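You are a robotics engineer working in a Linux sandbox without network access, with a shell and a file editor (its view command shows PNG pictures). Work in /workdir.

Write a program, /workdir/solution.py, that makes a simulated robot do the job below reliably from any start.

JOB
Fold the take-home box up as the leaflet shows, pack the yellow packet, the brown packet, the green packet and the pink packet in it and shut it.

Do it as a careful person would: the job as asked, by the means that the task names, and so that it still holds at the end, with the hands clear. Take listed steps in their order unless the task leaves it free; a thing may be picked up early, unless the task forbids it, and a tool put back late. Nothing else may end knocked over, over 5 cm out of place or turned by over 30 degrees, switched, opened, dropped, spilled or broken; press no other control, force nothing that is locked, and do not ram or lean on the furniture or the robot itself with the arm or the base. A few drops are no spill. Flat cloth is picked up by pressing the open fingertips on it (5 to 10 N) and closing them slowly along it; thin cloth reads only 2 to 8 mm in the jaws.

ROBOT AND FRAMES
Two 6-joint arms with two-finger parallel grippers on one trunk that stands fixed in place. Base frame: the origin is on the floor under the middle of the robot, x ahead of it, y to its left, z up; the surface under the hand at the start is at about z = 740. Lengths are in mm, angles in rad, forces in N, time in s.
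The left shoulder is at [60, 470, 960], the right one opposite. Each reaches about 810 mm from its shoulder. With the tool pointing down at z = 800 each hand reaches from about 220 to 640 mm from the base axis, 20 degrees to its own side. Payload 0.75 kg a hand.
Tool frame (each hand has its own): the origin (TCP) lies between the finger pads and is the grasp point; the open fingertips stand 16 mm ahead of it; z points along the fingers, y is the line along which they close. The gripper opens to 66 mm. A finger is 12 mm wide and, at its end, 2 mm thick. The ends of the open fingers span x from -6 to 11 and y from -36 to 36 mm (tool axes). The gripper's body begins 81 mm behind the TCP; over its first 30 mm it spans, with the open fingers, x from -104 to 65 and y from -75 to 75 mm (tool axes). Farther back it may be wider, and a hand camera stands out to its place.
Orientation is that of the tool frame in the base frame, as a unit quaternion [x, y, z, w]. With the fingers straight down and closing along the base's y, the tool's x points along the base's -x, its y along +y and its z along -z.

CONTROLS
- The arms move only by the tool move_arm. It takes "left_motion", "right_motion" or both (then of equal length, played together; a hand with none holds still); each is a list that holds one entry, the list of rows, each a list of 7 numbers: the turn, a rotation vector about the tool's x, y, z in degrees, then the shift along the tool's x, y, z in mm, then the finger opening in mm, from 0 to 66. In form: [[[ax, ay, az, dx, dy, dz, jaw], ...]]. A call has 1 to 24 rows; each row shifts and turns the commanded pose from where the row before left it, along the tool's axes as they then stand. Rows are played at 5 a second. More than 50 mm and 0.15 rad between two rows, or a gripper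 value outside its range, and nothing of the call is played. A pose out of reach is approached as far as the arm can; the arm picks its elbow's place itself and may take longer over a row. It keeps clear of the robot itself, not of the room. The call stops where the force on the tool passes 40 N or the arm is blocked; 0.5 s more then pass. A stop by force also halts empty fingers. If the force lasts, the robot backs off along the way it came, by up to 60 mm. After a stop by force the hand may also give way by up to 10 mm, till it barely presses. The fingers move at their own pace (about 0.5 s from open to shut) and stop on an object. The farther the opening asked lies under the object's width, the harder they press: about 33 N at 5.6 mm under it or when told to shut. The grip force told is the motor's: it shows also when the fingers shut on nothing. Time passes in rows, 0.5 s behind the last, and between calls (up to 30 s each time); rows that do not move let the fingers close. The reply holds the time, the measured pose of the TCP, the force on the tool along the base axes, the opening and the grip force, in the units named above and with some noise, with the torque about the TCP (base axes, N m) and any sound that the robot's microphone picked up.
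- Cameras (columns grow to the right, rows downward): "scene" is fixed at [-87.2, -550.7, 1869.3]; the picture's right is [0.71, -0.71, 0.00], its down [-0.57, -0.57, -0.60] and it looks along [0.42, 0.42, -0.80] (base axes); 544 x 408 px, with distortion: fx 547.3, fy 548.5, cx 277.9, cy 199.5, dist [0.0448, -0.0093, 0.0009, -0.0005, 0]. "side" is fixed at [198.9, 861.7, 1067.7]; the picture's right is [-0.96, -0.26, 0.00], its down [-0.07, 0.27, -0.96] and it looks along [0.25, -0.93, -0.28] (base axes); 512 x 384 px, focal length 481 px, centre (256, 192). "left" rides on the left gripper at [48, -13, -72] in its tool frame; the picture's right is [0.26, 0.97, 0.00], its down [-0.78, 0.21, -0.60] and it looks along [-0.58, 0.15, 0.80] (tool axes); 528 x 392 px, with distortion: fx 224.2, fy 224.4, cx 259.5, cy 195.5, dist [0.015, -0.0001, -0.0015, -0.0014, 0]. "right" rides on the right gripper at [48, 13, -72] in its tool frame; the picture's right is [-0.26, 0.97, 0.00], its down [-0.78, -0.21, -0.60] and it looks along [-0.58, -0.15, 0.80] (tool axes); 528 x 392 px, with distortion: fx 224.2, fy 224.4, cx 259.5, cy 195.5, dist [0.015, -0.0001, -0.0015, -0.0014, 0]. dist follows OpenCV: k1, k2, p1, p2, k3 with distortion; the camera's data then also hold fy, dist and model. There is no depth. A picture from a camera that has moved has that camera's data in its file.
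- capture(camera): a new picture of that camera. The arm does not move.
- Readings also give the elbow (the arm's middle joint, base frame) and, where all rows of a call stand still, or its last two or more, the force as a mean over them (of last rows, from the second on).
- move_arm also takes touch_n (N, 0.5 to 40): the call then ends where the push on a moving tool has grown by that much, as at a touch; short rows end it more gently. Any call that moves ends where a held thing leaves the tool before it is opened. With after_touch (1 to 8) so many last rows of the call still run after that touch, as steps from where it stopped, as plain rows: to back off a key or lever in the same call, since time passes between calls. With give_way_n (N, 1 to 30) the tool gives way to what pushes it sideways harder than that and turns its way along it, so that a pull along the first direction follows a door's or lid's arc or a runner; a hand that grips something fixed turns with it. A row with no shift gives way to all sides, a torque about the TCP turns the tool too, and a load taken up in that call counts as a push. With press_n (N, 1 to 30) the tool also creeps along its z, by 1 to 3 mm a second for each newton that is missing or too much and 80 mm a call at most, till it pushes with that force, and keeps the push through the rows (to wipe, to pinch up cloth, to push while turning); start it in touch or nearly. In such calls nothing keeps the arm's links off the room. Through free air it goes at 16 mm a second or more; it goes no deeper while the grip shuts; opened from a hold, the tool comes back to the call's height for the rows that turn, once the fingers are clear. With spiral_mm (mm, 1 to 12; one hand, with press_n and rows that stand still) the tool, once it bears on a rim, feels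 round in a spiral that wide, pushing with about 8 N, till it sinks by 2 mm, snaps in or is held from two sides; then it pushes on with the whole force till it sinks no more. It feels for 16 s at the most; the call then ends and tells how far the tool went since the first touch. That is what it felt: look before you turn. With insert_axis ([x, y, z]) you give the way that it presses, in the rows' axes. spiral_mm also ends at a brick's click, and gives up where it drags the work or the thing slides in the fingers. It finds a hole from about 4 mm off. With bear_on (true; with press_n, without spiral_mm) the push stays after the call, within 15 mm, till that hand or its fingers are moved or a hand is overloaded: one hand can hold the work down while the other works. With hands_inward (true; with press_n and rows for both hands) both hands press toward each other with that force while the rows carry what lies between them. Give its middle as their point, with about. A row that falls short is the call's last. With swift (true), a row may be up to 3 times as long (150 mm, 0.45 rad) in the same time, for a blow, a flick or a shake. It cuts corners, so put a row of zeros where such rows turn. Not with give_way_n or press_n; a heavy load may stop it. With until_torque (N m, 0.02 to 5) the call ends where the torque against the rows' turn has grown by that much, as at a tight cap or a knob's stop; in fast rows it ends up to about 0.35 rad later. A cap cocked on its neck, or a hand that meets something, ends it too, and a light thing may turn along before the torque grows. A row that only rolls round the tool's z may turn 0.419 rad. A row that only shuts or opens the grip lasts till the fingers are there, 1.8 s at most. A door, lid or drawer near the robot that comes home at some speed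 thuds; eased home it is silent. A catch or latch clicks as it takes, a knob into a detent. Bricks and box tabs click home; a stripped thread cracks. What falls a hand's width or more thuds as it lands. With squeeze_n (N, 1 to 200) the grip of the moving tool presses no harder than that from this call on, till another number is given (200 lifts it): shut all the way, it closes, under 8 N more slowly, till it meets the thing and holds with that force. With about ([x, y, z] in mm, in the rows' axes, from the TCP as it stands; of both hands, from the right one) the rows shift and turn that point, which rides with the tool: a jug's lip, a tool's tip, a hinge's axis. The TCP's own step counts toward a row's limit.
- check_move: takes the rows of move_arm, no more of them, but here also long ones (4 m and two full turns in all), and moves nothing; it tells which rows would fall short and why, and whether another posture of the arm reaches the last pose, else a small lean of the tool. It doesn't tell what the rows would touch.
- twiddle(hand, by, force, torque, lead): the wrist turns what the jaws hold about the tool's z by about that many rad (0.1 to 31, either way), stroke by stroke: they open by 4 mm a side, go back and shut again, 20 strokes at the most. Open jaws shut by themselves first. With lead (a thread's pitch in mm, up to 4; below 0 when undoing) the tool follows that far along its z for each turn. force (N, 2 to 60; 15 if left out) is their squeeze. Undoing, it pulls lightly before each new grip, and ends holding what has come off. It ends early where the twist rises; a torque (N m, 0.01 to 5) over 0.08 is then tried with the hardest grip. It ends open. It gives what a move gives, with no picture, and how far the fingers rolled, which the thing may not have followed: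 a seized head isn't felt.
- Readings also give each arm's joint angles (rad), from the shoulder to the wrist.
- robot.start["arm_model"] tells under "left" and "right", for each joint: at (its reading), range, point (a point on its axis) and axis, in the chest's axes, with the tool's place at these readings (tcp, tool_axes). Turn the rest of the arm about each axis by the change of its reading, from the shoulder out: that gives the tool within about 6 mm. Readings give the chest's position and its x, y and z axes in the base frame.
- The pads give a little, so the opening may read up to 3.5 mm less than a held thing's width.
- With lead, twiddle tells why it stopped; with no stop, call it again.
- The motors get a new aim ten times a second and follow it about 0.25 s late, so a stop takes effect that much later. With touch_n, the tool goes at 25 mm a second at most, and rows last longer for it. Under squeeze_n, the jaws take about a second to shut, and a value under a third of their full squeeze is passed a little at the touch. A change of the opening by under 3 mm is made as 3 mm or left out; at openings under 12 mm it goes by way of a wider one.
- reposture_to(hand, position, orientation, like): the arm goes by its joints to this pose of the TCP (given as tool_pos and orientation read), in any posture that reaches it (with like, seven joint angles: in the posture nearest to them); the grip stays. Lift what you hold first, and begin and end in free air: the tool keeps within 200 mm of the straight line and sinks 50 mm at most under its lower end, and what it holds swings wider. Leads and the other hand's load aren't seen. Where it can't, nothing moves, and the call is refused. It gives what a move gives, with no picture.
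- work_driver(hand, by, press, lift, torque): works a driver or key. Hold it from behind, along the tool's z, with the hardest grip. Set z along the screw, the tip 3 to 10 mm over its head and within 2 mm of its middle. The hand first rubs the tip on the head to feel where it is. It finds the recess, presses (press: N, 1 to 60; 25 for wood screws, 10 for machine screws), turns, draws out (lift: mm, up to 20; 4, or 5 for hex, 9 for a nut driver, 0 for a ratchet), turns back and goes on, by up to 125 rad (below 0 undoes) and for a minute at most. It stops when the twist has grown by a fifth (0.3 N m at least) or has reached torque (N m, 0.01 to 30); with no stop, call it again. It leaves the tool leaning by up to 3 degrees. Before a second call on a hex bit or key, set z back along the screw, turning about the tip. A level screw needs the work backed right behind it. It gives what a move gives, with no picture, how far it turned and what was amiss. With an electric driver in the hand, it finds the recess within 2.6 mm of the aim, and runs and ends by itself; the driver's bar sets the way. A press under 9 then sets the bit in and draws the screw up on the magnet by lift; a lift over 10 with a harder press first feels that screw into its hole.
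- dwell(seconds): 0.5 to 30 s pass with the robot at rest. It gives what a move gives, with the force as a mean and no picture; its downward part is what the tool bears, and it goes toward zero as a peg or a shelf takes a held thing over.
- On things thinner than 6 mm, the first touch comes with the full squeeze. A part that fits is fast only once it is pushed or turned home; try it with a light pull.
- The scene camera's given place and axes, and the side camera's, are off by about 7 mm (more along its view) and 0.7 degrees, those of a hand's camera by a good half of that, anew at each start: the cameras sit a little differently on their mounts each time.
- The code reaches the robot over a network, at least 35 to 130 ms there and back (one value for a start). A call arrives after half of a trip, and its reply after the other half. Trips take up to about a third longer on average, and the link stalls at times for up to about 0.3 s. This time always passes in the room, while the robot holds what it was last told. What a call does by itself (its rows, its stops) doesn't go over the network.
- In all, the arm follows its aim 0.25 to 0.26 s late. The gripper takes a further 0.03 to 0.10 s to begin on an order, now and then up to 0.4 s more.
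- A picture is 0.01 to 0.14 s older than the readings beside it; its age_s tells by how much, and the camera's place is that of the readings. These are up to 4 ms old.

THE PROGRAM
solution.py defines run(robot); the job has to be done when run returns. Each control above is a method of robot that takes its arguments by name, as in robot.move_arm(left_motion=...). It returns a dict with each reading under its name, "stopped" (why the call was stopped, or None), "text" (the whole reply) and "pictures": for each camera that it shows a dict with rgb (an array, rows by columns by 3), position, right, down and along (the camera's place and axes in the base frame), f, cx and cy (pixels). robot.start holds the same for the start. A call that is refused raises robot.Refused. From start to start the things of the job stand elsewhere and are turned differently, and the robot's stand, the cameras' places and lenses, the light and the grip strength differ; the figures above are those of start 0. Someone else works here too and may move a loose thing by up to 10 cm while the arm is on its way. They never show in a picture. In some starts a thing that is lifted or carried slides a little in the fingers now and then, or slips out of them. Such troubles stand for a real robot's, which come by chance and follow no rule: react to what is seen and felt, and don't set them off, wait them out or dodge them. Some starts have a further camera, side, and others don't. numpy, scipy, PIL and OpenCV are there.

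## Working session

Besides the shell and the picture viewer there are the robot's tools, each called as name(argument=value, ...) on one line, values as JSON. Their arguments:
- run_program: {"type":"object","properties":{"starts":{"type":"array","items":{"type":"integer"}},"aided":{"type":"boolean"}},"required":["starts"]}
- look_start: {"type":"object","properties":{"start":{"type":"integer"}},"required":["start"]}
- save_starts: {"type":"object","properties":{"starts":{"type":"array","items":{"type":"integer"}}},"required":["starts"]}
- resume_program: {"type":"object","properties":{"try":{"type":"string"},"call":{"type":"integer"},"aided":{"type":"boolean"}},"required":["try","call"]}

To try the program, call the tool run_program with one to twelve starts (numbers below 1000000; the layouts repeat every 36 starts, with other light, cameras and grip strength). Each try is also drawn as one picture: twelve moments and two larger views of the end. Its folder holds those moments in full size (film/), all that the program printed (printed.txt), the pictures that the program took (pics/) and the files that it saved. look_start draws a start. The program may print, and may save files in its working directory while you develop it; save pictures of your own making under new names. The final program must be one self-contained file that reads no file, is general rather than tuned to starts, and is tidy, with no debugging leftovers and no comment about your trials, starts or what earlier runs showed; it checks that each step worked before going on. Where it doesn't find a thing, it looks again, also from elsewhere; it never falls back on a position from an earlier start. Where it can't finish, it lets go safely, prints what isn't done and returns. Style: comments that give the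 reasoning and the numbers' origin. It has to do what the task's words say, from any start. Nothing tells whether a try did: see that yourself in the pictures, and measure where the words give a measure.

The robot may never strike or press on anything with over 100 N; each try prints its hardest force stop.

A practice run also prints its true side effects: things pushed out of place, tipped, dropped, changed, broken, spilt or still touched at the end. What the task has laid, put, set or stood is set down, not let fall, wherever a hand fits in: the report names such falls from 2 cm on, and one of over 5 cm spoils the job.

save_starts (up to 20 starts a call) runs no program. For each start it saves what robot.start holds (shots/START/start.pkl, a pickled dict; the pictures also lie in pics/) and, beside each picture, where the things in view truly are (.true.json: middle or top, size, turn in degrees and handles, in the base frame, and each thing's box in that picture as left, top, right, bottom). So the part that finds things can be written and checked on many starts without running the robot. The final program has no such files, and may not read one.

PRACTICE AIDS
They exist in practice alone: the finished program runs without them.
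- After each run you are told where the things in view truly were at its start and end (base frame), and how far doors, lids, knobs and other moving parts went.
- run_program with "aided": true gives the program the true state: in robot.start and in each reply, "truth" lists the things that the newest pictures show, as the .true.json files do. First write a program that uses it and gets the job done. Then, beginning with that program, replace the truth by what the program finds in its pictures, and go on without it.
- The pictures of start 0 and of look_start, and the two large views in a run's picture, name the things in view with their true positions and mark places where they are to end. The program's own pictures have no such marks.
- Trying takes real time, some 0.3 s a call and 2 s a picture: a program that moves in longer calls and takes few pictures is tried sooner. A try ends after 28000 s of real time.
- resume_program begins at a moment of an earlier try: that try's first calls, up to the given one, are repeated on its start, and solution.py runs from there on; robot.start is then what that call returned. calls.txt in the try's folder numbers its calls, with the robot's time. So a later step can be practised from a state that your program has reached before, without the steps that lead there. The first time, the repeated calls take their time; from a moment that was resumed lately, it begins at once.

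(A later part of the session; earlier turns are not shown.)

```bash
cd /workdir && python3 lg.py 061_start7 | tail -60 && cat src/9c_lid.py
```

```text
STEP call 440 t704 pack the green packet 
  LOOK 452 q=0.64 [390.9 -74.6 0.7] err[-0.1 -2.6 -0.3] ns=94(90) nfe=86? nbe=84 fs=90 ffe=82? fbe=86 fw=94(89) wt=97(81)* iw=97 bw=44(40) nwg=89 fwg=98? fl=56
  SLIP 455 [-0.94 1.80 2.81] [0.81] Grasp(lean=30, skew=0, tilt=0, offset=0)
  LOOK 461 q=0.65 [391.2 -77.0 0.7] err[0.2 -5.0 -0.2] ffe=86? wt=97(81)*
STEP call 461 t724 pack the pink packet 
>> Trouble when trying to pack the pink packet: the pink packet is not in the hand
  LOOK 490 q=0.64 [392.1 -74.2 0.8] err[1.1 -2.2 -0.0] fw=88 wt=96(81)*
STEP call 490 t767 pack the pink packet 
  SLIP 509 [-4.13 -3.44 0.45] [0.61] Grasp(lean=10, skew=0, tilt=0, offset=0)
STEP call 511 t806 pack the pink packet 
  LOOK 523 q=0.58 [391.5 -71.6 0.8] err[0.5 0.4 -0.2] wt=95(81)*
  SLIP 526 [-1.05 0.37 2.88] [0.61] Grasp(lean=10, skew=0, tilt=0, offset=0)
  LOOK 532 q=0.69 [391.2 -73.0 0.7] err[0.2 -1.0 -0.3] wt=94(81)* iw=92(98)
STEP call 532 t826 shut the lid 
  LOOK 546 q=0.52 [391.3 -77.2 0.5] err[2.3 -4.2 -0.3] wt=96(81)* bw=96(91) l=57(62)
  LOOK 566 q=0.44 [389.6 -75.4 0.4] err[1.6 3.6 -0.3] nbe=88 wt=96(81)* bw=88(54)* l=91(52)* fl=55(36)*
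STEP call 566 t906 None 
>> The box is folded, packed and shut.
>> calls 571 t944 steps 34 last: None | T[388 -79 0] ns=90 nfe=90 nbe=87 fs=90 ffe=90 fbe=90 fw=89 wt=81 iw=98 bw=53 l=52 nwg=90 fwg=97 fl=36


# ----------------------------------------------------------------------- the lid and the packing

BACK = PANELS['back wall'].crease
WALL, LID = PANELS['back wall'].length, PANELS['lid'].length
PACKING_U = (57, 19, -19, -57)        # four 30 mm packets side by side, with room for the fingertips


def lid_front(swing):
    """With back wall and lid swung by this much in all (the wall goes first): the middle of the
    lid's front crease, the way along the lid to it, and the way that it moves."""
    along, ahead = arc(V, UP, swing)
    return BACK + arc(V, UP, min(swing, 90))[0] * WALL + along * LID, along, ahead


def behind_lid(swing, lap=35):
    """The left hand's shut fingers behind the lid, reaching `lap` mm past its front crease."""
    (front, _, ahead), axes = lid_front(swing), leaning(42, 90)
    along, normal = arc(V, UP, max(62, swing))
    tip = front - ahead * MID - along * lap - normal * TIP_HALF * abs(axes[:, 0] @ normal)
    return Aim(tip, axes, 0, ahead * (1.4 if swing < 90 else 2))


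def astride(gape, flap, lean, force=0.0):
    """The right hand over the lid's front crease, one finger on the lid and one on the flap."""
    front, _, down = lid_front(180 - gape)
    along, inward = arc(V, UP, 180 - gape + flap)
    low, closing = front + along * 22 - inward * MID, arc(V, UP, lean)[0]
    jaw = (front - down * MID - low) @ down / (closing @ down)
    return Aim(low + closing * jaw / 2, across(lean), jaw, inward * force + down * 1.5)


class Packer(Folder):
    def __init__(self, robot):
        super().__init__(robot)
        self.shut = False

    def swing(self):
        return self.box['back wall'] + self.box['lid']

    def raise_lid(self):
        """Lift lid and back wall by the flap until a finger fits behind, then push them upright."""
        left, right = self.left, self.right
        self.rise(left, 110)
        if self.hold(right, 0, 0, leaning(35, -90), 14):
            self.watch(left, 30, 240, 240)
        swing, flap = self.swing(), self.box['flap']
        self.expect('back wall', 19 if swing < 12 else 40, 0, 70)
        self.expect('lid', 1 if swing < 12 else 5, -8, 30)
        self.expect('flap', flap, 30, 100)
        if swing < 12:
            def at(angle):
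                along, ahead = arc(V, UP, angle)
                lean = min(angle + flap - 88, 8)    # more would be out of the wrist's reach
                return Aim(BACK + along * (WALL + LID) + arc(V, UP, 90 + lean)[0] * 20, across(lean),
                           push=ahead * 1.3 * (angle > swing))

            start = at(swing)
            self.fly({left: start._replace(tip=start.tip - start.axes[:, 2] * 60, jaw=44)})
            self.go(left, start, step=20, learn=True)
            self.go(left, start._replace(jaw=0), still=2)
            self.go(left, *[at(angle) for angle in np.linspace(swing, 62, 12)[1:]])
            self.wait(1.5)
            self.go(left, *[at(angle) for angle in (51, 40, 30)], still=0)
            self.go(left, at(30)._replace(jaw=40), still=2)
            self.go(left, at(30).tip - at(30).axes[:, 2] * 45, still=0)
        else:
            self.get_behind_lid(swing)
            self.go(left, *[behind_lid(angle) for angle in np.arange(swing + 2, 111, 6)], behind_lid(110))
            self.wait(2)
            self.go(left, *[behind_lid(angle)._replace(push=NONE) for angle in (95, 80, 70, 60, 50, 42)], still=0)
            self.go(left, behind_lid(42).tip + V * 60, behind_lid(42).tip + V * 75 + UP * 110, still=0)
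        self.watch(left, 35, 220, 340)

    def get_behind_lid(self, swing):
        aim = behind_lid(swing)._replace(push=NONE)
        self.fly({self.left: aim._replace(tip=vec(0, aim.tip[1] + 75, max(aim.tip[2] + 70, self.tip(self.left)[2] - 40)))})
        self.go(self.left, aim.tip + V * 55 + UP * 5, aim.tip + V * 10 - UP * 6, step=30, learn=True)

    def pack(self, colour):
        """Lay a packet in the next free slot, and see that it lies there."""
        self.stand_by(self.left)
        if self.right.holding:
            self.watch(self.right, 25, 0, 240)
        if colour not in self.packets:
            self.seek_packet(colour)
        slot = vec(*self.box.world(vec(PACKING_U[COLOURS.index(colour)], 5, 0))[:2], self.box.pose[2] + 90)

        def choose(pose):
            obstacles = self.obstacles(colour)
            for grasp, take in ways_to_take(self.right, pose, obstacles, plain=True):
                put = way_to_put(self.right, grasp, take, slot, obstacles, CARD)
                if put:
                    return grasp, take, put
            return None

        put = self.pick(colour, choose)
        if not put:         # too far off or too awkward to go straight in
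            self.park(colour, [rectangle(self.box, -125, 125, -115, 300)], lambda pose: True)
            return
        inside = Aim(self.box.local(put.tip), self.box.axes.T @ put.axes)
        for _ in range(3):  # the box may be moved while the packet is on its way
            self.bring(put)
            self.look()
            put, before = self.to_room(inside, put), put
            if norm(put.tip - before.tip) + 60 * norm(put.axes - before.axes) < 10:
                break
        self.set_down(put)
        self.watch(self.right, 25, 0, 240)
        self.count_packed()

    def count_packed(self):
        """Note which packets the latest views show inside the tray."""
        views = [view for view in self.views if view.camera == 'right']
        self.packed = {}
        for colour in COLOURS:
            pose, share = find_packet(colour, views, self.box.pose, CARD)
            if share > 0.4 and (abs(self.box.local(packet_points(pose))[:, :2]) < [95, 90]).all():
                self.packed[colour] = vec(*self.box.local(vec(*pose[:2], TABLE))[:2], pose[2] - self.box.pose[2])
                self.packets.pop(colour, None)

    def shut_lid(self):
        """The left hand swings the lid over; the right one tucks the flap in behind the front
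        wall and presses the lid home. One hand always keeps the light box from sliding away."""
        left, right = self.left, self.right
        swing, flap = self.swing(), self.box['flap']
        grip = vec(91.5, -40, 35)
        self.rise(right, 95)
        self.fly({right: Aim(grip + UP * 60, leaning(42, -90), 24)})
        self.go(right, grip, step=20, learn=True)
        self.go(right, Aim(grip, jaw=0), still=2)
        self.go(right, Aim(grip, push=-UP * 10))
        right.holding = True
        self.expect('back wall', 88, 30, 100)
        self.expect('lid', 67, 0, 100)
        self.get_behind_lid(swing)
        # Towards the end the fingers slide back on the lid, to leave its front to the other hand.
        self.go(left, *[behind_lid(angle, np.interp(angle, [120, 125, 144], [35, 48, 78]))
                        for angle in np.r_[np.arange(swing + 8, 121, 10), 125, 131, 138, 144] if angle > swing])
        right.holding = False
        self.go(right, Aim(grip, jaw=14))
        self.go(right, grip + vec(0, -20, 22), grip + vec(0, -90, 45), still=0)
        self.go(left, behind_lid(150, 84), behind_lid(155, 88))
        self.watch(right, 45, -60, 230)
        if self.box['lid'] < 50:
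            raise Trouble("the lid didn't fold over")
        flap = self.box['flap']
        start = astride(24, flap, 12)
        self.fly({right: start._replace(tip=start.tip - start.axes[:, 2] * 50 - V * 20, push=NONE)})
        self.go(right, start.tip - start.axes[:, 2] * 15, learn=True)
        self.go(right, start, astride(20, flap, 15), step=8)
        # The left fingertips go down behind the back wall as a stop.
        self.go(left, self.box.local(left.aim.tip) + vec(0, 20, 25), Aim(vec(0, 110, 80), leaning(14, 90), 40), still=0)
        self.go(left, vec(0, 99, 12), step=20, learn=True)
        self.go(left, vec(0, 95, 1), Aim(vec(0, 95, 0), push=-UP * 20), step=5)
        left.holding = True
        self.expect('back wall', 88, 30, 100)
        self.expect('lid', 92, 0, 105)
        self.play({right: self.path(right, *[astride(20 - 3 * t, flap + (100 - flap) * t, 15 + 18 * t, 7.5 * t)
                                            for t in np.arange(1, 7) / 6]),
                   left: self.braced(left, -V * 6, 6)}, still=2)
        for gape in (15, 13, 11, 9):
            self.go(right, astride(gape, 100, 35, 7.5))
        end = astride(9, 100, 35)
        self.go(right, Aim(end.tip - V * 4, jaw=end.jaw + 8, push=-UP * 2))
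        self.go(right, end.tip + vec(0, -10, 25), Aim(vec(0, -66, 95), across(25), 0), still=0)
        self.go(right, vec(0, -66, 47), Aim(vec(0, -66, 46), push=-UP * 10), step=6, still=3)
        pressed = self.tip(right)[2]
        self.rise(right, 100)
        self.rise(left, 110)
        self.watch(right, 45, -40, 250)
        self.shut = pressed < 51 and self.swing() > 175


# ------------------------------------------------------------------------------------- the job

class Job(Packer):
    def __init__(self, robot):
        super().__init__(robot)
        self.tries = Counter()
        self.finely_calibrated = False

    def lies_at(self, goal, edge, slack=1):
        """Whether the box is near enough to a place, with a flap that reaches to `edge` fit to prise."""
        catch = edge and -14 < self.table[0] - (self.box.pose[0] - edge) < 5
        return (abs(self.box.pose - goal) < vec(12, 14, 5) * slack).all() and not catch

    def next_step(self):
        """The first thing that the latest look shows to be undone: its name and how to do it."""
        box = self.box
        if self.table is None:
            return 'find the things', self.survey
        if not self.locked:
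            # Once the folding has begun, only a real upset is set right.
            begun, goal = self.finely_calibrated, self.fitting(TRAY_PLACE, 135)
            shapes = work_space(box.pose, goal)

            def in_the_way(pose):
                return Plan(shapes).room(pose)[0] < -15 * begun

            for colour in sorted(self.packets, key=lambda c: self.packets[c][1]):
                if in_the_way(self.packets[colour]):
                    return f'move the {colour} packet aside', lambda: self.park(colour, shapes, in_the_way)
            if not self.lies_at(goal, 135 * (box['near side'] < 10), 1 + begun):
                return 'slide the box into reach', lambda: self.drag(goal)
            if not begun:
                return 'calibrate the arms', self.get_set
            if box['front wall'] < 5:
                for name in ('far side', 'near side'):
                    if not FLAPS[name].low <= box[name] <= FLAPS[name].high and box[name.replace('side', 'back ear')] < 60:
                        return f'fold the {name} up', lambda: self.raise_flap(name)
                for name in ('far back ear', 'near back ear', 'far front ear', 'near front ear'):
                    if box[name] < 76:
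                        return f'fold the {name} in', lambda: self.fold_ear(name)
            return 'fold the front wall', self.fold_front
        if self.swing() < 5:
            for name in ('far wing', 'near wing', 'flap'):
                if not FLAPS[name].low <= box[name] <= FLAPS[name].high:
                    goal = self.fitting(LID_PLACE, 121)
                    if not self.lies_at(goal, 121 * (box['near wing'] < 10)):
                        return 'slide the tray into reach', lambda: self.shift(goal)
                    return f'fold the {name} up', lambda: self.raise_flap(name)
        if self.swing() < 32:
            return 'raise the lid', self.raise_lid
        for colour in COLOURS:
            if colour not in self.packed:
                return f'pack the {colour} packet', lambda: self.pack(colour)
        if not self.shut:
            return 'shut the lid', self.shut_lid
        return None

    def get_set(self):
        self.fine_calibration()
        self.finely_calibrated = True

    def withdraw(self):
        """Let go of everything, setting a packet down first, and take the hands out of the way."""
        for _ in range(3):
            try:
                if self.carrying and self.right.width > 22:
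                    arm = self.right
                    self.play({arm: arm.line(arm.aim, arm.aim._replace(tip=vec(*arm.aim.tip[:2], TABLE + 15)), 10)})
                    self.let_go()
                self.carrying = None
                # A hand that pins the box goes last, so that the other one doesn't drag it along.
                worker, holder = sorted((self.left, self.right), key=lambda arm: arm.holding)
                if holder.holding:
                    self.play({holder: [holder.aim._replace(push=-UP * 10)]})
                for arm in (worker, holder):
                    arm.holding = False
                    slack = arm.aim._replace(push=NONE, jaw=max(arm.jaw, arm.width + 10 * (arm.width > 1)))
                    self.play({arm: [slack]}, still=2, squeeze_n=200)
                    if arm.aim.tip[2] < TABLE + 200:
                        self.play({arm: arm.line(slack, slack._replace(tip=slack.tip - slack.axes[:, 2] * 50), 25)})
                        self.rise(arm, 110)
                self.stand_by(self.left, self.right)
                return
            except Trouble as trouble:
                print('While withdrawing:', trouble)

    def work(self):
        while step := self.next_step():
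            name, action = step
            self.tries[name] += 1
            if self.tries[name] > 8:
                raise GiveUp(f'could not {name}')
            try:
                action()
            except Trouble as trouble:
                print(f'Trouble when trying to {name}: {trouble}')
                self.withdraw()
                if self.table:
                    self.look()


def run(robot):
    job = Job(robot)
    try:
        job.work()
        print('The box is folded, packed and shut.')
    except (GiveUp, Trouble, robot.Refused) as reason:
        print(f'Not done: {reason}.')
    job.withdraw()
```

```bash
cd /workdir && python3 lg.py 061_start7 532 571 | grep -v PACKET; ls runs/061_start7 2>/dev/null | head -30; ls
```

```text
  LOOK 532 q=0.69 [391.2 -73.0 0.7] err[0.2 -1.0 -0.3] wt=94(81)* iw=92(98)
STEP call 532 t826 shut the lid 
533 t828 shut_lid:2008 R[89 -41 95]d[-3 -1 0]F[-5 -2 2]w24   
534 t830 shut_lid:2009 R[92 -39 35]d[0 1 0]F[-4 -2 1]w24   
535 t831 shut_lid:2010 R[92 -39 35]d[0 1 0]F[6 3 -1]w2 T[390 -73 1]  
536 t832 shut_lid:2011 R[92 -39 35]d[1 1 0]F[7 4 15]w2   
537 t834 get_behind_lid:1956    
538 t836 get_behind_lid:1957 L[-1 231 107]d[-1 0 0]F[-2 2 1]w0   
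539 t839 shut_lid:2017 L[2 18 98]d[2 0 2]F[1 -1 3]w0  fbe=90 bw=91 l=51 
540 t841 shut_lid:2020 R[90 -38 35]d[-1 2 0]F[-1 0 -3]w14   
541 t842 shut_lid:2021 R[90 -126 77]d[-1 4 -3]F[4 1 -3]w14  nbe=90 
542 t843 shut_lid:2022 L[1 19 81]d[1 -1 2]F[1 -2 4]w0 T[389 -73 1] l=62 
543 t845 watch:1313 R[-4 -139 105]d[-4 3 -2]F[5 0 -2]w66   
  LOOK 546 q=0.52 [391.3 -77.2 0.5] err[2.3 -4.2 -0.3] wt=96(81)* bw=96(91) l=57(62)
547 t879 shut_lid:2028 L[1 26 74]d[1 2 -5]F[1 1 2]w0 R[-4 -98 153]d[4 -1 1]F[4 4 -1]w31  l=66 
548 t880 shut_lid:2029 R[0 -70 121]d[3 0 2]F[-3 -4 1]w31   
549 t882 shut_lid:2030 R[1 -70 96]d[1 0 3]F[0 1 2]w31  l=68 
550 t884 shut_lid:2032 L[2 111 82]d[2 1 2]F[-4 4 0]w40   
551 t885 shut_lid:2033 L[1 102 13]d[1 3 1]F[-2 5 1]w40   
552 t887 shut_lid:2034 L[0 96 0]d[0 1 0]F[1 0 23]w39 T[389 -74 1]  
553 t889 shut_lid:2038 L[-3 95 0]d[-3 0 0]F[1 5 22]w40 R[-3 -56 81]d[-3 5 2]F[2 -4 4]w32 T[387 -75 0] bw=87 l=75 fl=101 
554 t890 shut_lid:2042 R[-4 -57 75]d[-4 5 1]F[1 -4 3]w32 T[387 -75 1] l=77 fl=104 
555 t891 shut_lid:2042 R[-4 -58 70]d[-4 4 2]F[1 -4 3]w32   
556 t892 shut_lid:2042 R[-3 -58 66]d[-3 4 2]F[2 -4 3]w32 T[387 -75 0] l=80 
557 t894 shut_lid:2042 R[-4 -58 59]d[-4 4 1]F[0 -4 2]w32  l=83 fl=107 
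558 t895 shut_lid:2044 R[-3 -65 56]d[-3 1 -2]F[3 2 -2]w41 T[387 -78 1] fl=90 
559 t896 shut_lid:2045 R[-1 -66 94]d[-1 0 -1]F[-1 0 -2]w0 T[387 -76 1] l=76 fl=61 
560 t899 shut_lid:2046 R[-1 -65 47]d[-1 1 1]F[5 2 12]w0  bw=89 l=89 fl=10 
561 t901 shut_lid:2048 R[-2 -66 97]d[-2 0 -3]F[-1 0 -2]w0  bw=86 l=75 fl=31 
562 t902 shut_lid:2049 L[2 95 108]d[2 0 -2]F[-1 0 -3]w40 T[387 -79 1]  
563 t906 watch:1313 R[-1 -130 124]d[-1 2 0]F[5 1 -2]w66 T[388 -79 1] nbe=87 bw=54 l=52 fl=36 
  LOOK 566 q=0.44 [389.6 -75.4 0.4] err[1.6 3.6 -0.3] nbe=88 wt=96(81)* bw=88(54)* l=91(52)* fl=55(36)*
STEP call 566 t906 None 
>> The box is folded, packed and shut.
567 t938 withdraw:2131 L[3 92 118]d[1 -2 8]F[3 -3 0]w50 R[-1 -133 128]d[-3 1 4]F[1 0 -1]w66   
568 t939 withdraw:2133 L[3 104 157]d[2 -1 -1]F[0 0 -2]w50   
569 t940 withdraw:2131 R[1 -134 124]d[-1 0 0]F[-4 -2 1]w66   
570 t942 withdraw:2133 R[2 -170 158]d[0 -1 -2]F[1 0 -3]w66   
571 t944 stand_by:1304    
>> calls 571 t944 steps 34 last: None | T[388 -79 0] ns=90 nfe=90 nbe=87 fs=90 ffe=90 fbe=90 fw=89 wt=81 iw=98 bw=53 l=52 nwg=90 fwg=97 fl=36
calls.txt
film
film.png
job_440.pkl
job_461.pkl
job_490.pkl
job_511.pkl
job_532.pkl
job_566.pkl
log.txt
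look_452.pkl
look_461.pkl
look_490.pkl
look_523.pkl
look_532.pkl
look_546.pkl
look_566.pkl
pics
pk_442_green.pkl
pk_444_green.pkl
pk_452_pink.pkl
pk_461_brown.pkl
pk_461_green.pkl
pk_461_pink.pkl
pk_461_yellow.pkl
pk_464_pink.pkl
pk_466_pink.pkl
pk_469_pink.pkl
pk_471_pink.pkl
pk_473_pink.pkl
__pycache__
b.sh
dev
ed.py
lg.py
lib.py
mont.py
pics
runs
shots
solution.py
src
start0
t1.py
t10.py
t11.py
t12.py
t13.py
t14.py
t15.py
t16.py
t17.py
t18.py
t19.py
t2.py
t20.py
t21.py
t22.py
t3.py
t4.py
t5.py
t6.py
t7.py
t8.py
t9.py
truthutil.py
v
```

```bash
cd /workdir && cat src/7_rig.py && cat src/2_box.py
```

```text
# ------------------------------------------------------------------------ moving and looking

ROOM = Place(0, 0, 0)
CAMERA = vec(44.5, 0, -88)          # a hand's camera, from the middle of the fingertips
FREE_SIGHT = unit([-0.28, 0, 1])    # the middle of the part of its picture that the fingers leave


def viewing(axes, x, y, distance):
    """The aim from which a hand's camera sees a point of the table clear of its open fingers."""
    return Aim(vec(x, y, 0) - axes @ (FREE_SIGHT * distance + CAMERA), axes, OPEN)


class Rig:
    """Both arms and the cameras. Aims are in the box's frame unless another one is given."""

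    def __init__(self, robot):
        self.robot = robot
        self.left, self.right = Arm('left', robot.start), Arm('right', robot.start)
        self.cameras = Cameras({'left': self.left, 'right': self.right})
        self.box = None
        self.views = []
        self.clicks = 0
        self.holds = {}
        self.doubts = {}

    def note(self, reply):
        self.left.read(reply)
        self.right.read(reply)
        self.clicks += sum(line.count('click') for line in reply['text'].splitlines() if 'heard' in line)

    def play(self, paths, still=1, learn=False, **options):
        """Lead each arm along its path of aims (in the room), both in step."""
        groups = {arm: arm.rows(path) for arm, path in paths.items()}
        rows = {arm: [] for arm in paths}
        for k in range(max(map(len, groups.values())) + still):
            due = {arm: group[k] if k < len(group) else [] for arm, group in groups.items()}
            for arm, new in due.items():
                rows[arm] += new
                pause = [0] * 6 + rows[arm][-1][6:]
                rows[arm] += [pause] * (max(1, *map(len, due.values())) - len(new))
        for first in range(0, len(rows[arm]), 24):
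            reply = self.robot.move_arm(**options, **{
                f'{arm.name}_motion': [np.array(own[first:first + 24]).tolist()] for arm, own in rows.items()})
            self.note(reply)
            if reply['stopped']:
                self.left.halt()
                self.right.halt()
                raise Trouble(reply['stopped'])
        if learn and 'out of reach' not in reply['text']:
            for arm in paths:
                arm.learn()

    def to_room(self, aim, last, frame=None):
        """An aim in the room's terms; what it leaves open stays as in the last one."""
        frame = frame or self.box
        return Aim(frame.world(aim.tip), last.axes if aim.axes is None else frame.axes @ aim.axes,
                   last.jaw if aim.jaw is None else aim.jaw, frame.axes @ aim.push)

    def path(self, arm, *aims, step=40.0, frame=None):
        path = [arm.aim]
        for aim in aims:
            aim = aim if isinstance(aim, Aim) else Aim(aim)
            path += arm.line(path[-1], self.to_room(aim, path[-1], frame), step)
        return path[1:]

    def go(self, arm, *aims, step=40.0, frame=None, **options):
        """Move in straight lines through aims or mere points, by at most `step` mm a row."""
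        self.play({arm: self.path(arm, *aims, step=step, frame=frame)}, **options)

    def fly(self, aims, frame=None):
        """Bring hands to their aims through free air, turning them as suits the joints."""
        self.play({arm: arm.swing(self.to_room(aim, arm.aim, frame)) for arm, aim in aims.items()},
                  learn=True)

    def slide(self, arm, *aims, step=40.0, **options):
        """As go, with the fingers sliding on what they hold. The robot takes that for a slip and
        stops both arms, so both are told their aims again."""
        paths = {arm: self.path(arm, *aims, step=step)}
        for _ in range(3):
            try:
                return self.play(paths, **options)
            except Trouble as trouble:
                if 'left the tool' not in str(trouble):
                    raise
                paths = {each: paths.get(each, [each.aim])[-1:] for each in (self.left, self.right)}

    def wait(self, seconds):
        self.note(self.robot.dwell(seconds=seconds))

    def tip(self, arm):
        return self.box.local(arm.pose()[0])

    def raised(self, arm, height):
        """The path straight up to a height above the table, without any push."""
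        here = arm.aim._replace(push=NONE)
        top = here._replace(tip=vec(*here.tip[:2], max(here.tip[2], TABLE + height)))
        return [here] + arm.line(here, top, 30)

    def rise(self, arm, height):
        arm.holding = False
        self.holds.pop(arm.name, None)
        if arm.aim.tip[2] < TABLE + height - 1:
            self.play({arm: self.raised(arm, height)}, still=0)

    def hold(self, arm, u, v, axes, force, jaw=0.0):
        """Pin the card to the table with the fingertips' lower corner. True if the hold is new."""
        spot = vec(u, v, CARD) - finger(axes, V, 0, corner=True)
        if arm.holding and self.holds.get(arm.name) == (u, v) and norm(self.tip(arm) - spot) < 12:
            self.press(arm, force)
            return False
        self.rise(arm, 25 if norm(self.tip(arm) - spot) < 60 else 90)
        self.fly({arm: Aim(spot + UP * np.clip(self.tip(arm)[2], 25, 90), axes, jaw)})
        self.go(arm, spot + UP * 12, step=25, learn=True)
        self.go(arm, spot, Aim(spot, push=-UP * force), step=6)
        arm.holding = True
        self.holds[arm.name] = u, v
        return True

    def press(self, arm, force):
        if abs(arm.aim.push[2] + force) > 1:
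            self.play({arm: [arm.aim._replace(push=-UP * force)]})

    def braced(self, arm, sideways, steps=1):
        """A path on which a hand that holds the box leans against the other hand's push."""
        end = vec(*(self.box.axes @ sideways)[:2], arm.aim.push[2])
        return [arm.aim._replace(push=arm.aim.push + (end - arm.aim.push) * (k + 1) / steps)
                for k in range(steps)]

    def capture(self, *cameras):
        pictures = [self.robot.capture(camera=camera)['pictures'][camera] for camera in cameras]
        return [self.cameras.view(*each) for each in zip(cameras, pictures)]

    def expect(self, name, angle, low, high):
        """Note that a crease is being moved: where it should end, and where it may."""
        self.box[name] = angle
        self.doubts[name] = low, high

    def look(self):
        """Update the box from new pictures."""
        self.views = self.capture(*(arm.name for arm in (self.left, self.right) if not arm.holding), 'scene')
        fits = []
        # If the box isn't near its last place, it has been moved: search for it in each view.
        for searched in [None] + self.views:
            box, views = copy.deepcopy(self.box), [copy.copy(view) for view in self.views]
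            if searched:
                search_place(box, searched, 117, 24)
            fits.append((*track(box, views, self.doubts), box))
            if fits[-1][0] > 0.55:
                break
        self.quality, doubts, box = max(fits, key=lambda fit: fit[0])
        if self.quality < 0.35:
            raise Trouble("the box doesn't show clearly")
        moved = norm((box.pose - self.box.pose) * [1, 1, 2])
        self.box, self.doubts = box, doubts
        if moved > 20 and (self.left.holding or self.right.holding):
            raise Trouble('the box is not where it was to be held')
# ------------------------------------------------------------------------------------- the box
# The blank's measures are taken from pictures of it. The card is 3 mm thick and creases about
# its middle plane. "Near" and "far" are as seen from the robot.

CARD = 3.0
MID = CARD / 2
Panel = namedtuple('Panel', 'parent crease out length outline cuts')


def blank_panels():
    """Each panel: its parent, a point on its crease, the way it lies from there when flat, how
    far it reaches, its (convex) outline in the flat blank and the lines along which it is cut."""
    panels = {}

    def add(name, parent, crease, out, outline, cut, more=()):
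        outline = np.array(outline, float)
        cuts = [(outline[i], outline[(i + 1) % len(outline)]) for i in cut]
        cuts += [(vec(*a), vec(*b)) for a, b in more]
        length = ((outline - crease) @ out[:2]).max()
        panels[name] = Panel(parent, vec(*crease, MID), out, length, outline, cuts)

    def strip(v0, half0, v1, half1):
        return [(-half0, v0), (half0, v0), (half1, v1), (-half1, v1)]

    add('base', None, (0, 0), V, strip(-86.5, 91.5, 86.5, 91.5), ())
    for s, hand in ((-1, 'near'), (1, 'far')):
        def flip(*points):
            return [(s * u, v) for u, v in points]
        side = hand + ' side'
        add(side, 'base', (s * 91.5, 0), s * U,
            flip((91.5, -83.2), (135, -83.2), (135, 83.2), (91.5, 83.2)), [1])
        add(hand + ' front ear', side, (s * 113.5, -83.2), -V,
            flip((94.3, -83.2), (94.3, -138.7), (123.3, -138.7), (133, -119.3), (133, -83.2)),
            [1, 2, 3])
        add(hand + ' back ear', side, (s * 113.5, 83.2), V,
            flip((94.3, 83.2), (94.3, 133.4), (123.3, 133.4), (133, 114), (133, 83.2)), [1, 2, 3])
    add('front wall', 'base', (0, -86.5), -V, strip(-86.5, 91.5, -129.6, 91.5), [1, 3])
    add('wall top', 'front wall', (0, -129.6), -V, strip(-129.6, 88.8, -136.3, 88.3), ())
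    add('inner wall', 'wall top', (0, -136.3), -V, strip(-136.3, 88.3, -176.2, 85.6), [1, 3],
        [((a, v), (b, v)) for a, b, v in ((-85.6, -67.5, -176.2), (-65, -34, -179.1),
                                          (-31.5, 31.5, -176.2), (34, 65, -179.1),
                                          (67.5, 85.6, -176.2))])
    add('back wall', 'base', (0, 86.5), V, strip(86.5, 91.5, 129.8, 91.5), [1, 3])
    add('lid', 'back wall', (0, 129.8), V, strip(129.8, 86.8, 293, 86.8), ())
    for s, hand in ((-1, 'near'), (1, 'far')):
        curve = ((86.8, 135.7), (93, 136.8), (101, 143), (111, 154.5), (121, 174), (121, 272),
                 (86.8, 285))
        add(hand + ' wing', 'lid', (s * 86.8, 220), s * U, [(s * u, v) for u, v in curve],
            [1, 2, 3, 4, 5])
    add('flap', 'lid', (0, 293), V, strip(293, 81.7, 328, 69.3), [1, 2, 3])
    return panels


PANELS = blank_panels()
NAMES = list(PANELS)
STATE = 3 + len(NAMES) - 1          # unknowns: the place, and an angle for all but the base
PARENT = np.array([NAMES.index(panel.parent or 'base') for panel in PANELS.values()])
CREASE = np.array([panel.crease for panel in PANELS.values()])
HINGE = np.array([np.cross(panel.out, UP) for panel in PANELS.values()])
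# CARRIES[a, b]: panel b turns with the crease of panel a. No chain is longer than three creases.
CARRIES = np.array([[a in (b, PARENT[b], PARENT[PARENT[b]], 0) for b in range(len(NAMES))]
                    for a in range(len(NAMES))])
SLOTS = [((s * 31.5, v), (s * 68, v), way) for s in (-1, 1) for v, way in ((-82.1, 1), (-77.6, -1))]
MARK_SPACING = 5.0


class Box(Place):
    """Where the box lies, and the angle of each crease (0 is flat, 90 is as in the shut box)."""

    def __init__(self, x, y, yaw):
        super().__init__(x, y, yaw)
        self.angles = np.zeros(len(NAMES))

    def __getitem__(self, name):
        return self.angles[NAMES.index(name)]

    def __setitem__(self, name, angle):
        self.angles[NAMES.index(name)] = angle

    def frames(self):
        """For each panel the rotation and shift that take it from the flat blank to the room."""
        turns = Rotation.from_rotvec(HINGE * np.radians(self.angles)[:, None]).as_matrix()
        shifts = CREASE - np.einsum('pij,pj->pi', turns, CREASE)
        turns[0], shifts[0] = self.axes, self.origin
        for k, parent in list(enumerate(PARENT))[1:]:
            turns[k], shifts[k] = turns[parent] @ turns[k], turns[parent] @ shifts[k] + shifts[parent]
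        return turns, shifts

    def outlines(self):
        return [np.c_[panel.outline, np.full(len(panel.outline), MID)] @ axes.T + shift
                for panel, axes, shift in zip(PANELS.values(), *self.frames())]


def fences():
    """Each panel's outline as eight half planes: a point is within if point @ out < at."""
    outs, ats = np.zeros((len(NAMES), 2, 8)), np.ones((len(NAMES), 1, 8))
    for k, panel in enumerate(PANELS.values()):
        for i, (a, b) in enumerate(zip(panel.outline, np.roll(panel.outline, -1, axis=0))):
            outs[k, :, i] = outward(a, b, panel)
            ats[k, 0, i] = a @ outs[k, :, i]
    return outs, ats


def outward(a, b, panel):
    out = unit([b[1] - a[1], a[0] - b[0]])
    return out * np.sign(out @ (a - panel.outline.mean(0)))


def edge_marks():
    """Points along the cut edges and creases: place, outward way, panel, and whether it is cut."""
    marks = []

    def add(a, b, out, panel, cut):
        length = norm(b - a)
        count = max(1, round((length - 4) / MARK_SPACING))
        for k in range(count):
            point = a + (b - a) * (2 + (k + 0.5) / count * (length - 4)) / length
            marks.append((vec(*point, MID), vec(*out, 0), NAMES.index(panel), cut))

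    for name, panel in PANELS.items():
        for a, b in panel.cuts:
            add(a, b, outward(a, b, panel), name, True)
        if panel.parent:
            root = [p for p in panel.outline if abs((p - panel.crease[:2]) @ panel.out[:2]) < 0.1]
            add(root[0], root[-1], -panel.out[:2], name, False)
    for a, b, way in SLOTS:
        add(vec(*a), vec(*b), (0, way), 'base', True)
    return [np.array(column) for column in zip(*marks)]


MARK_AT, MARK_OUT, MARK_PANEL, MARK_CUT = edge_marks()
FENCE_OUT, FENCE_AT = fences()
```

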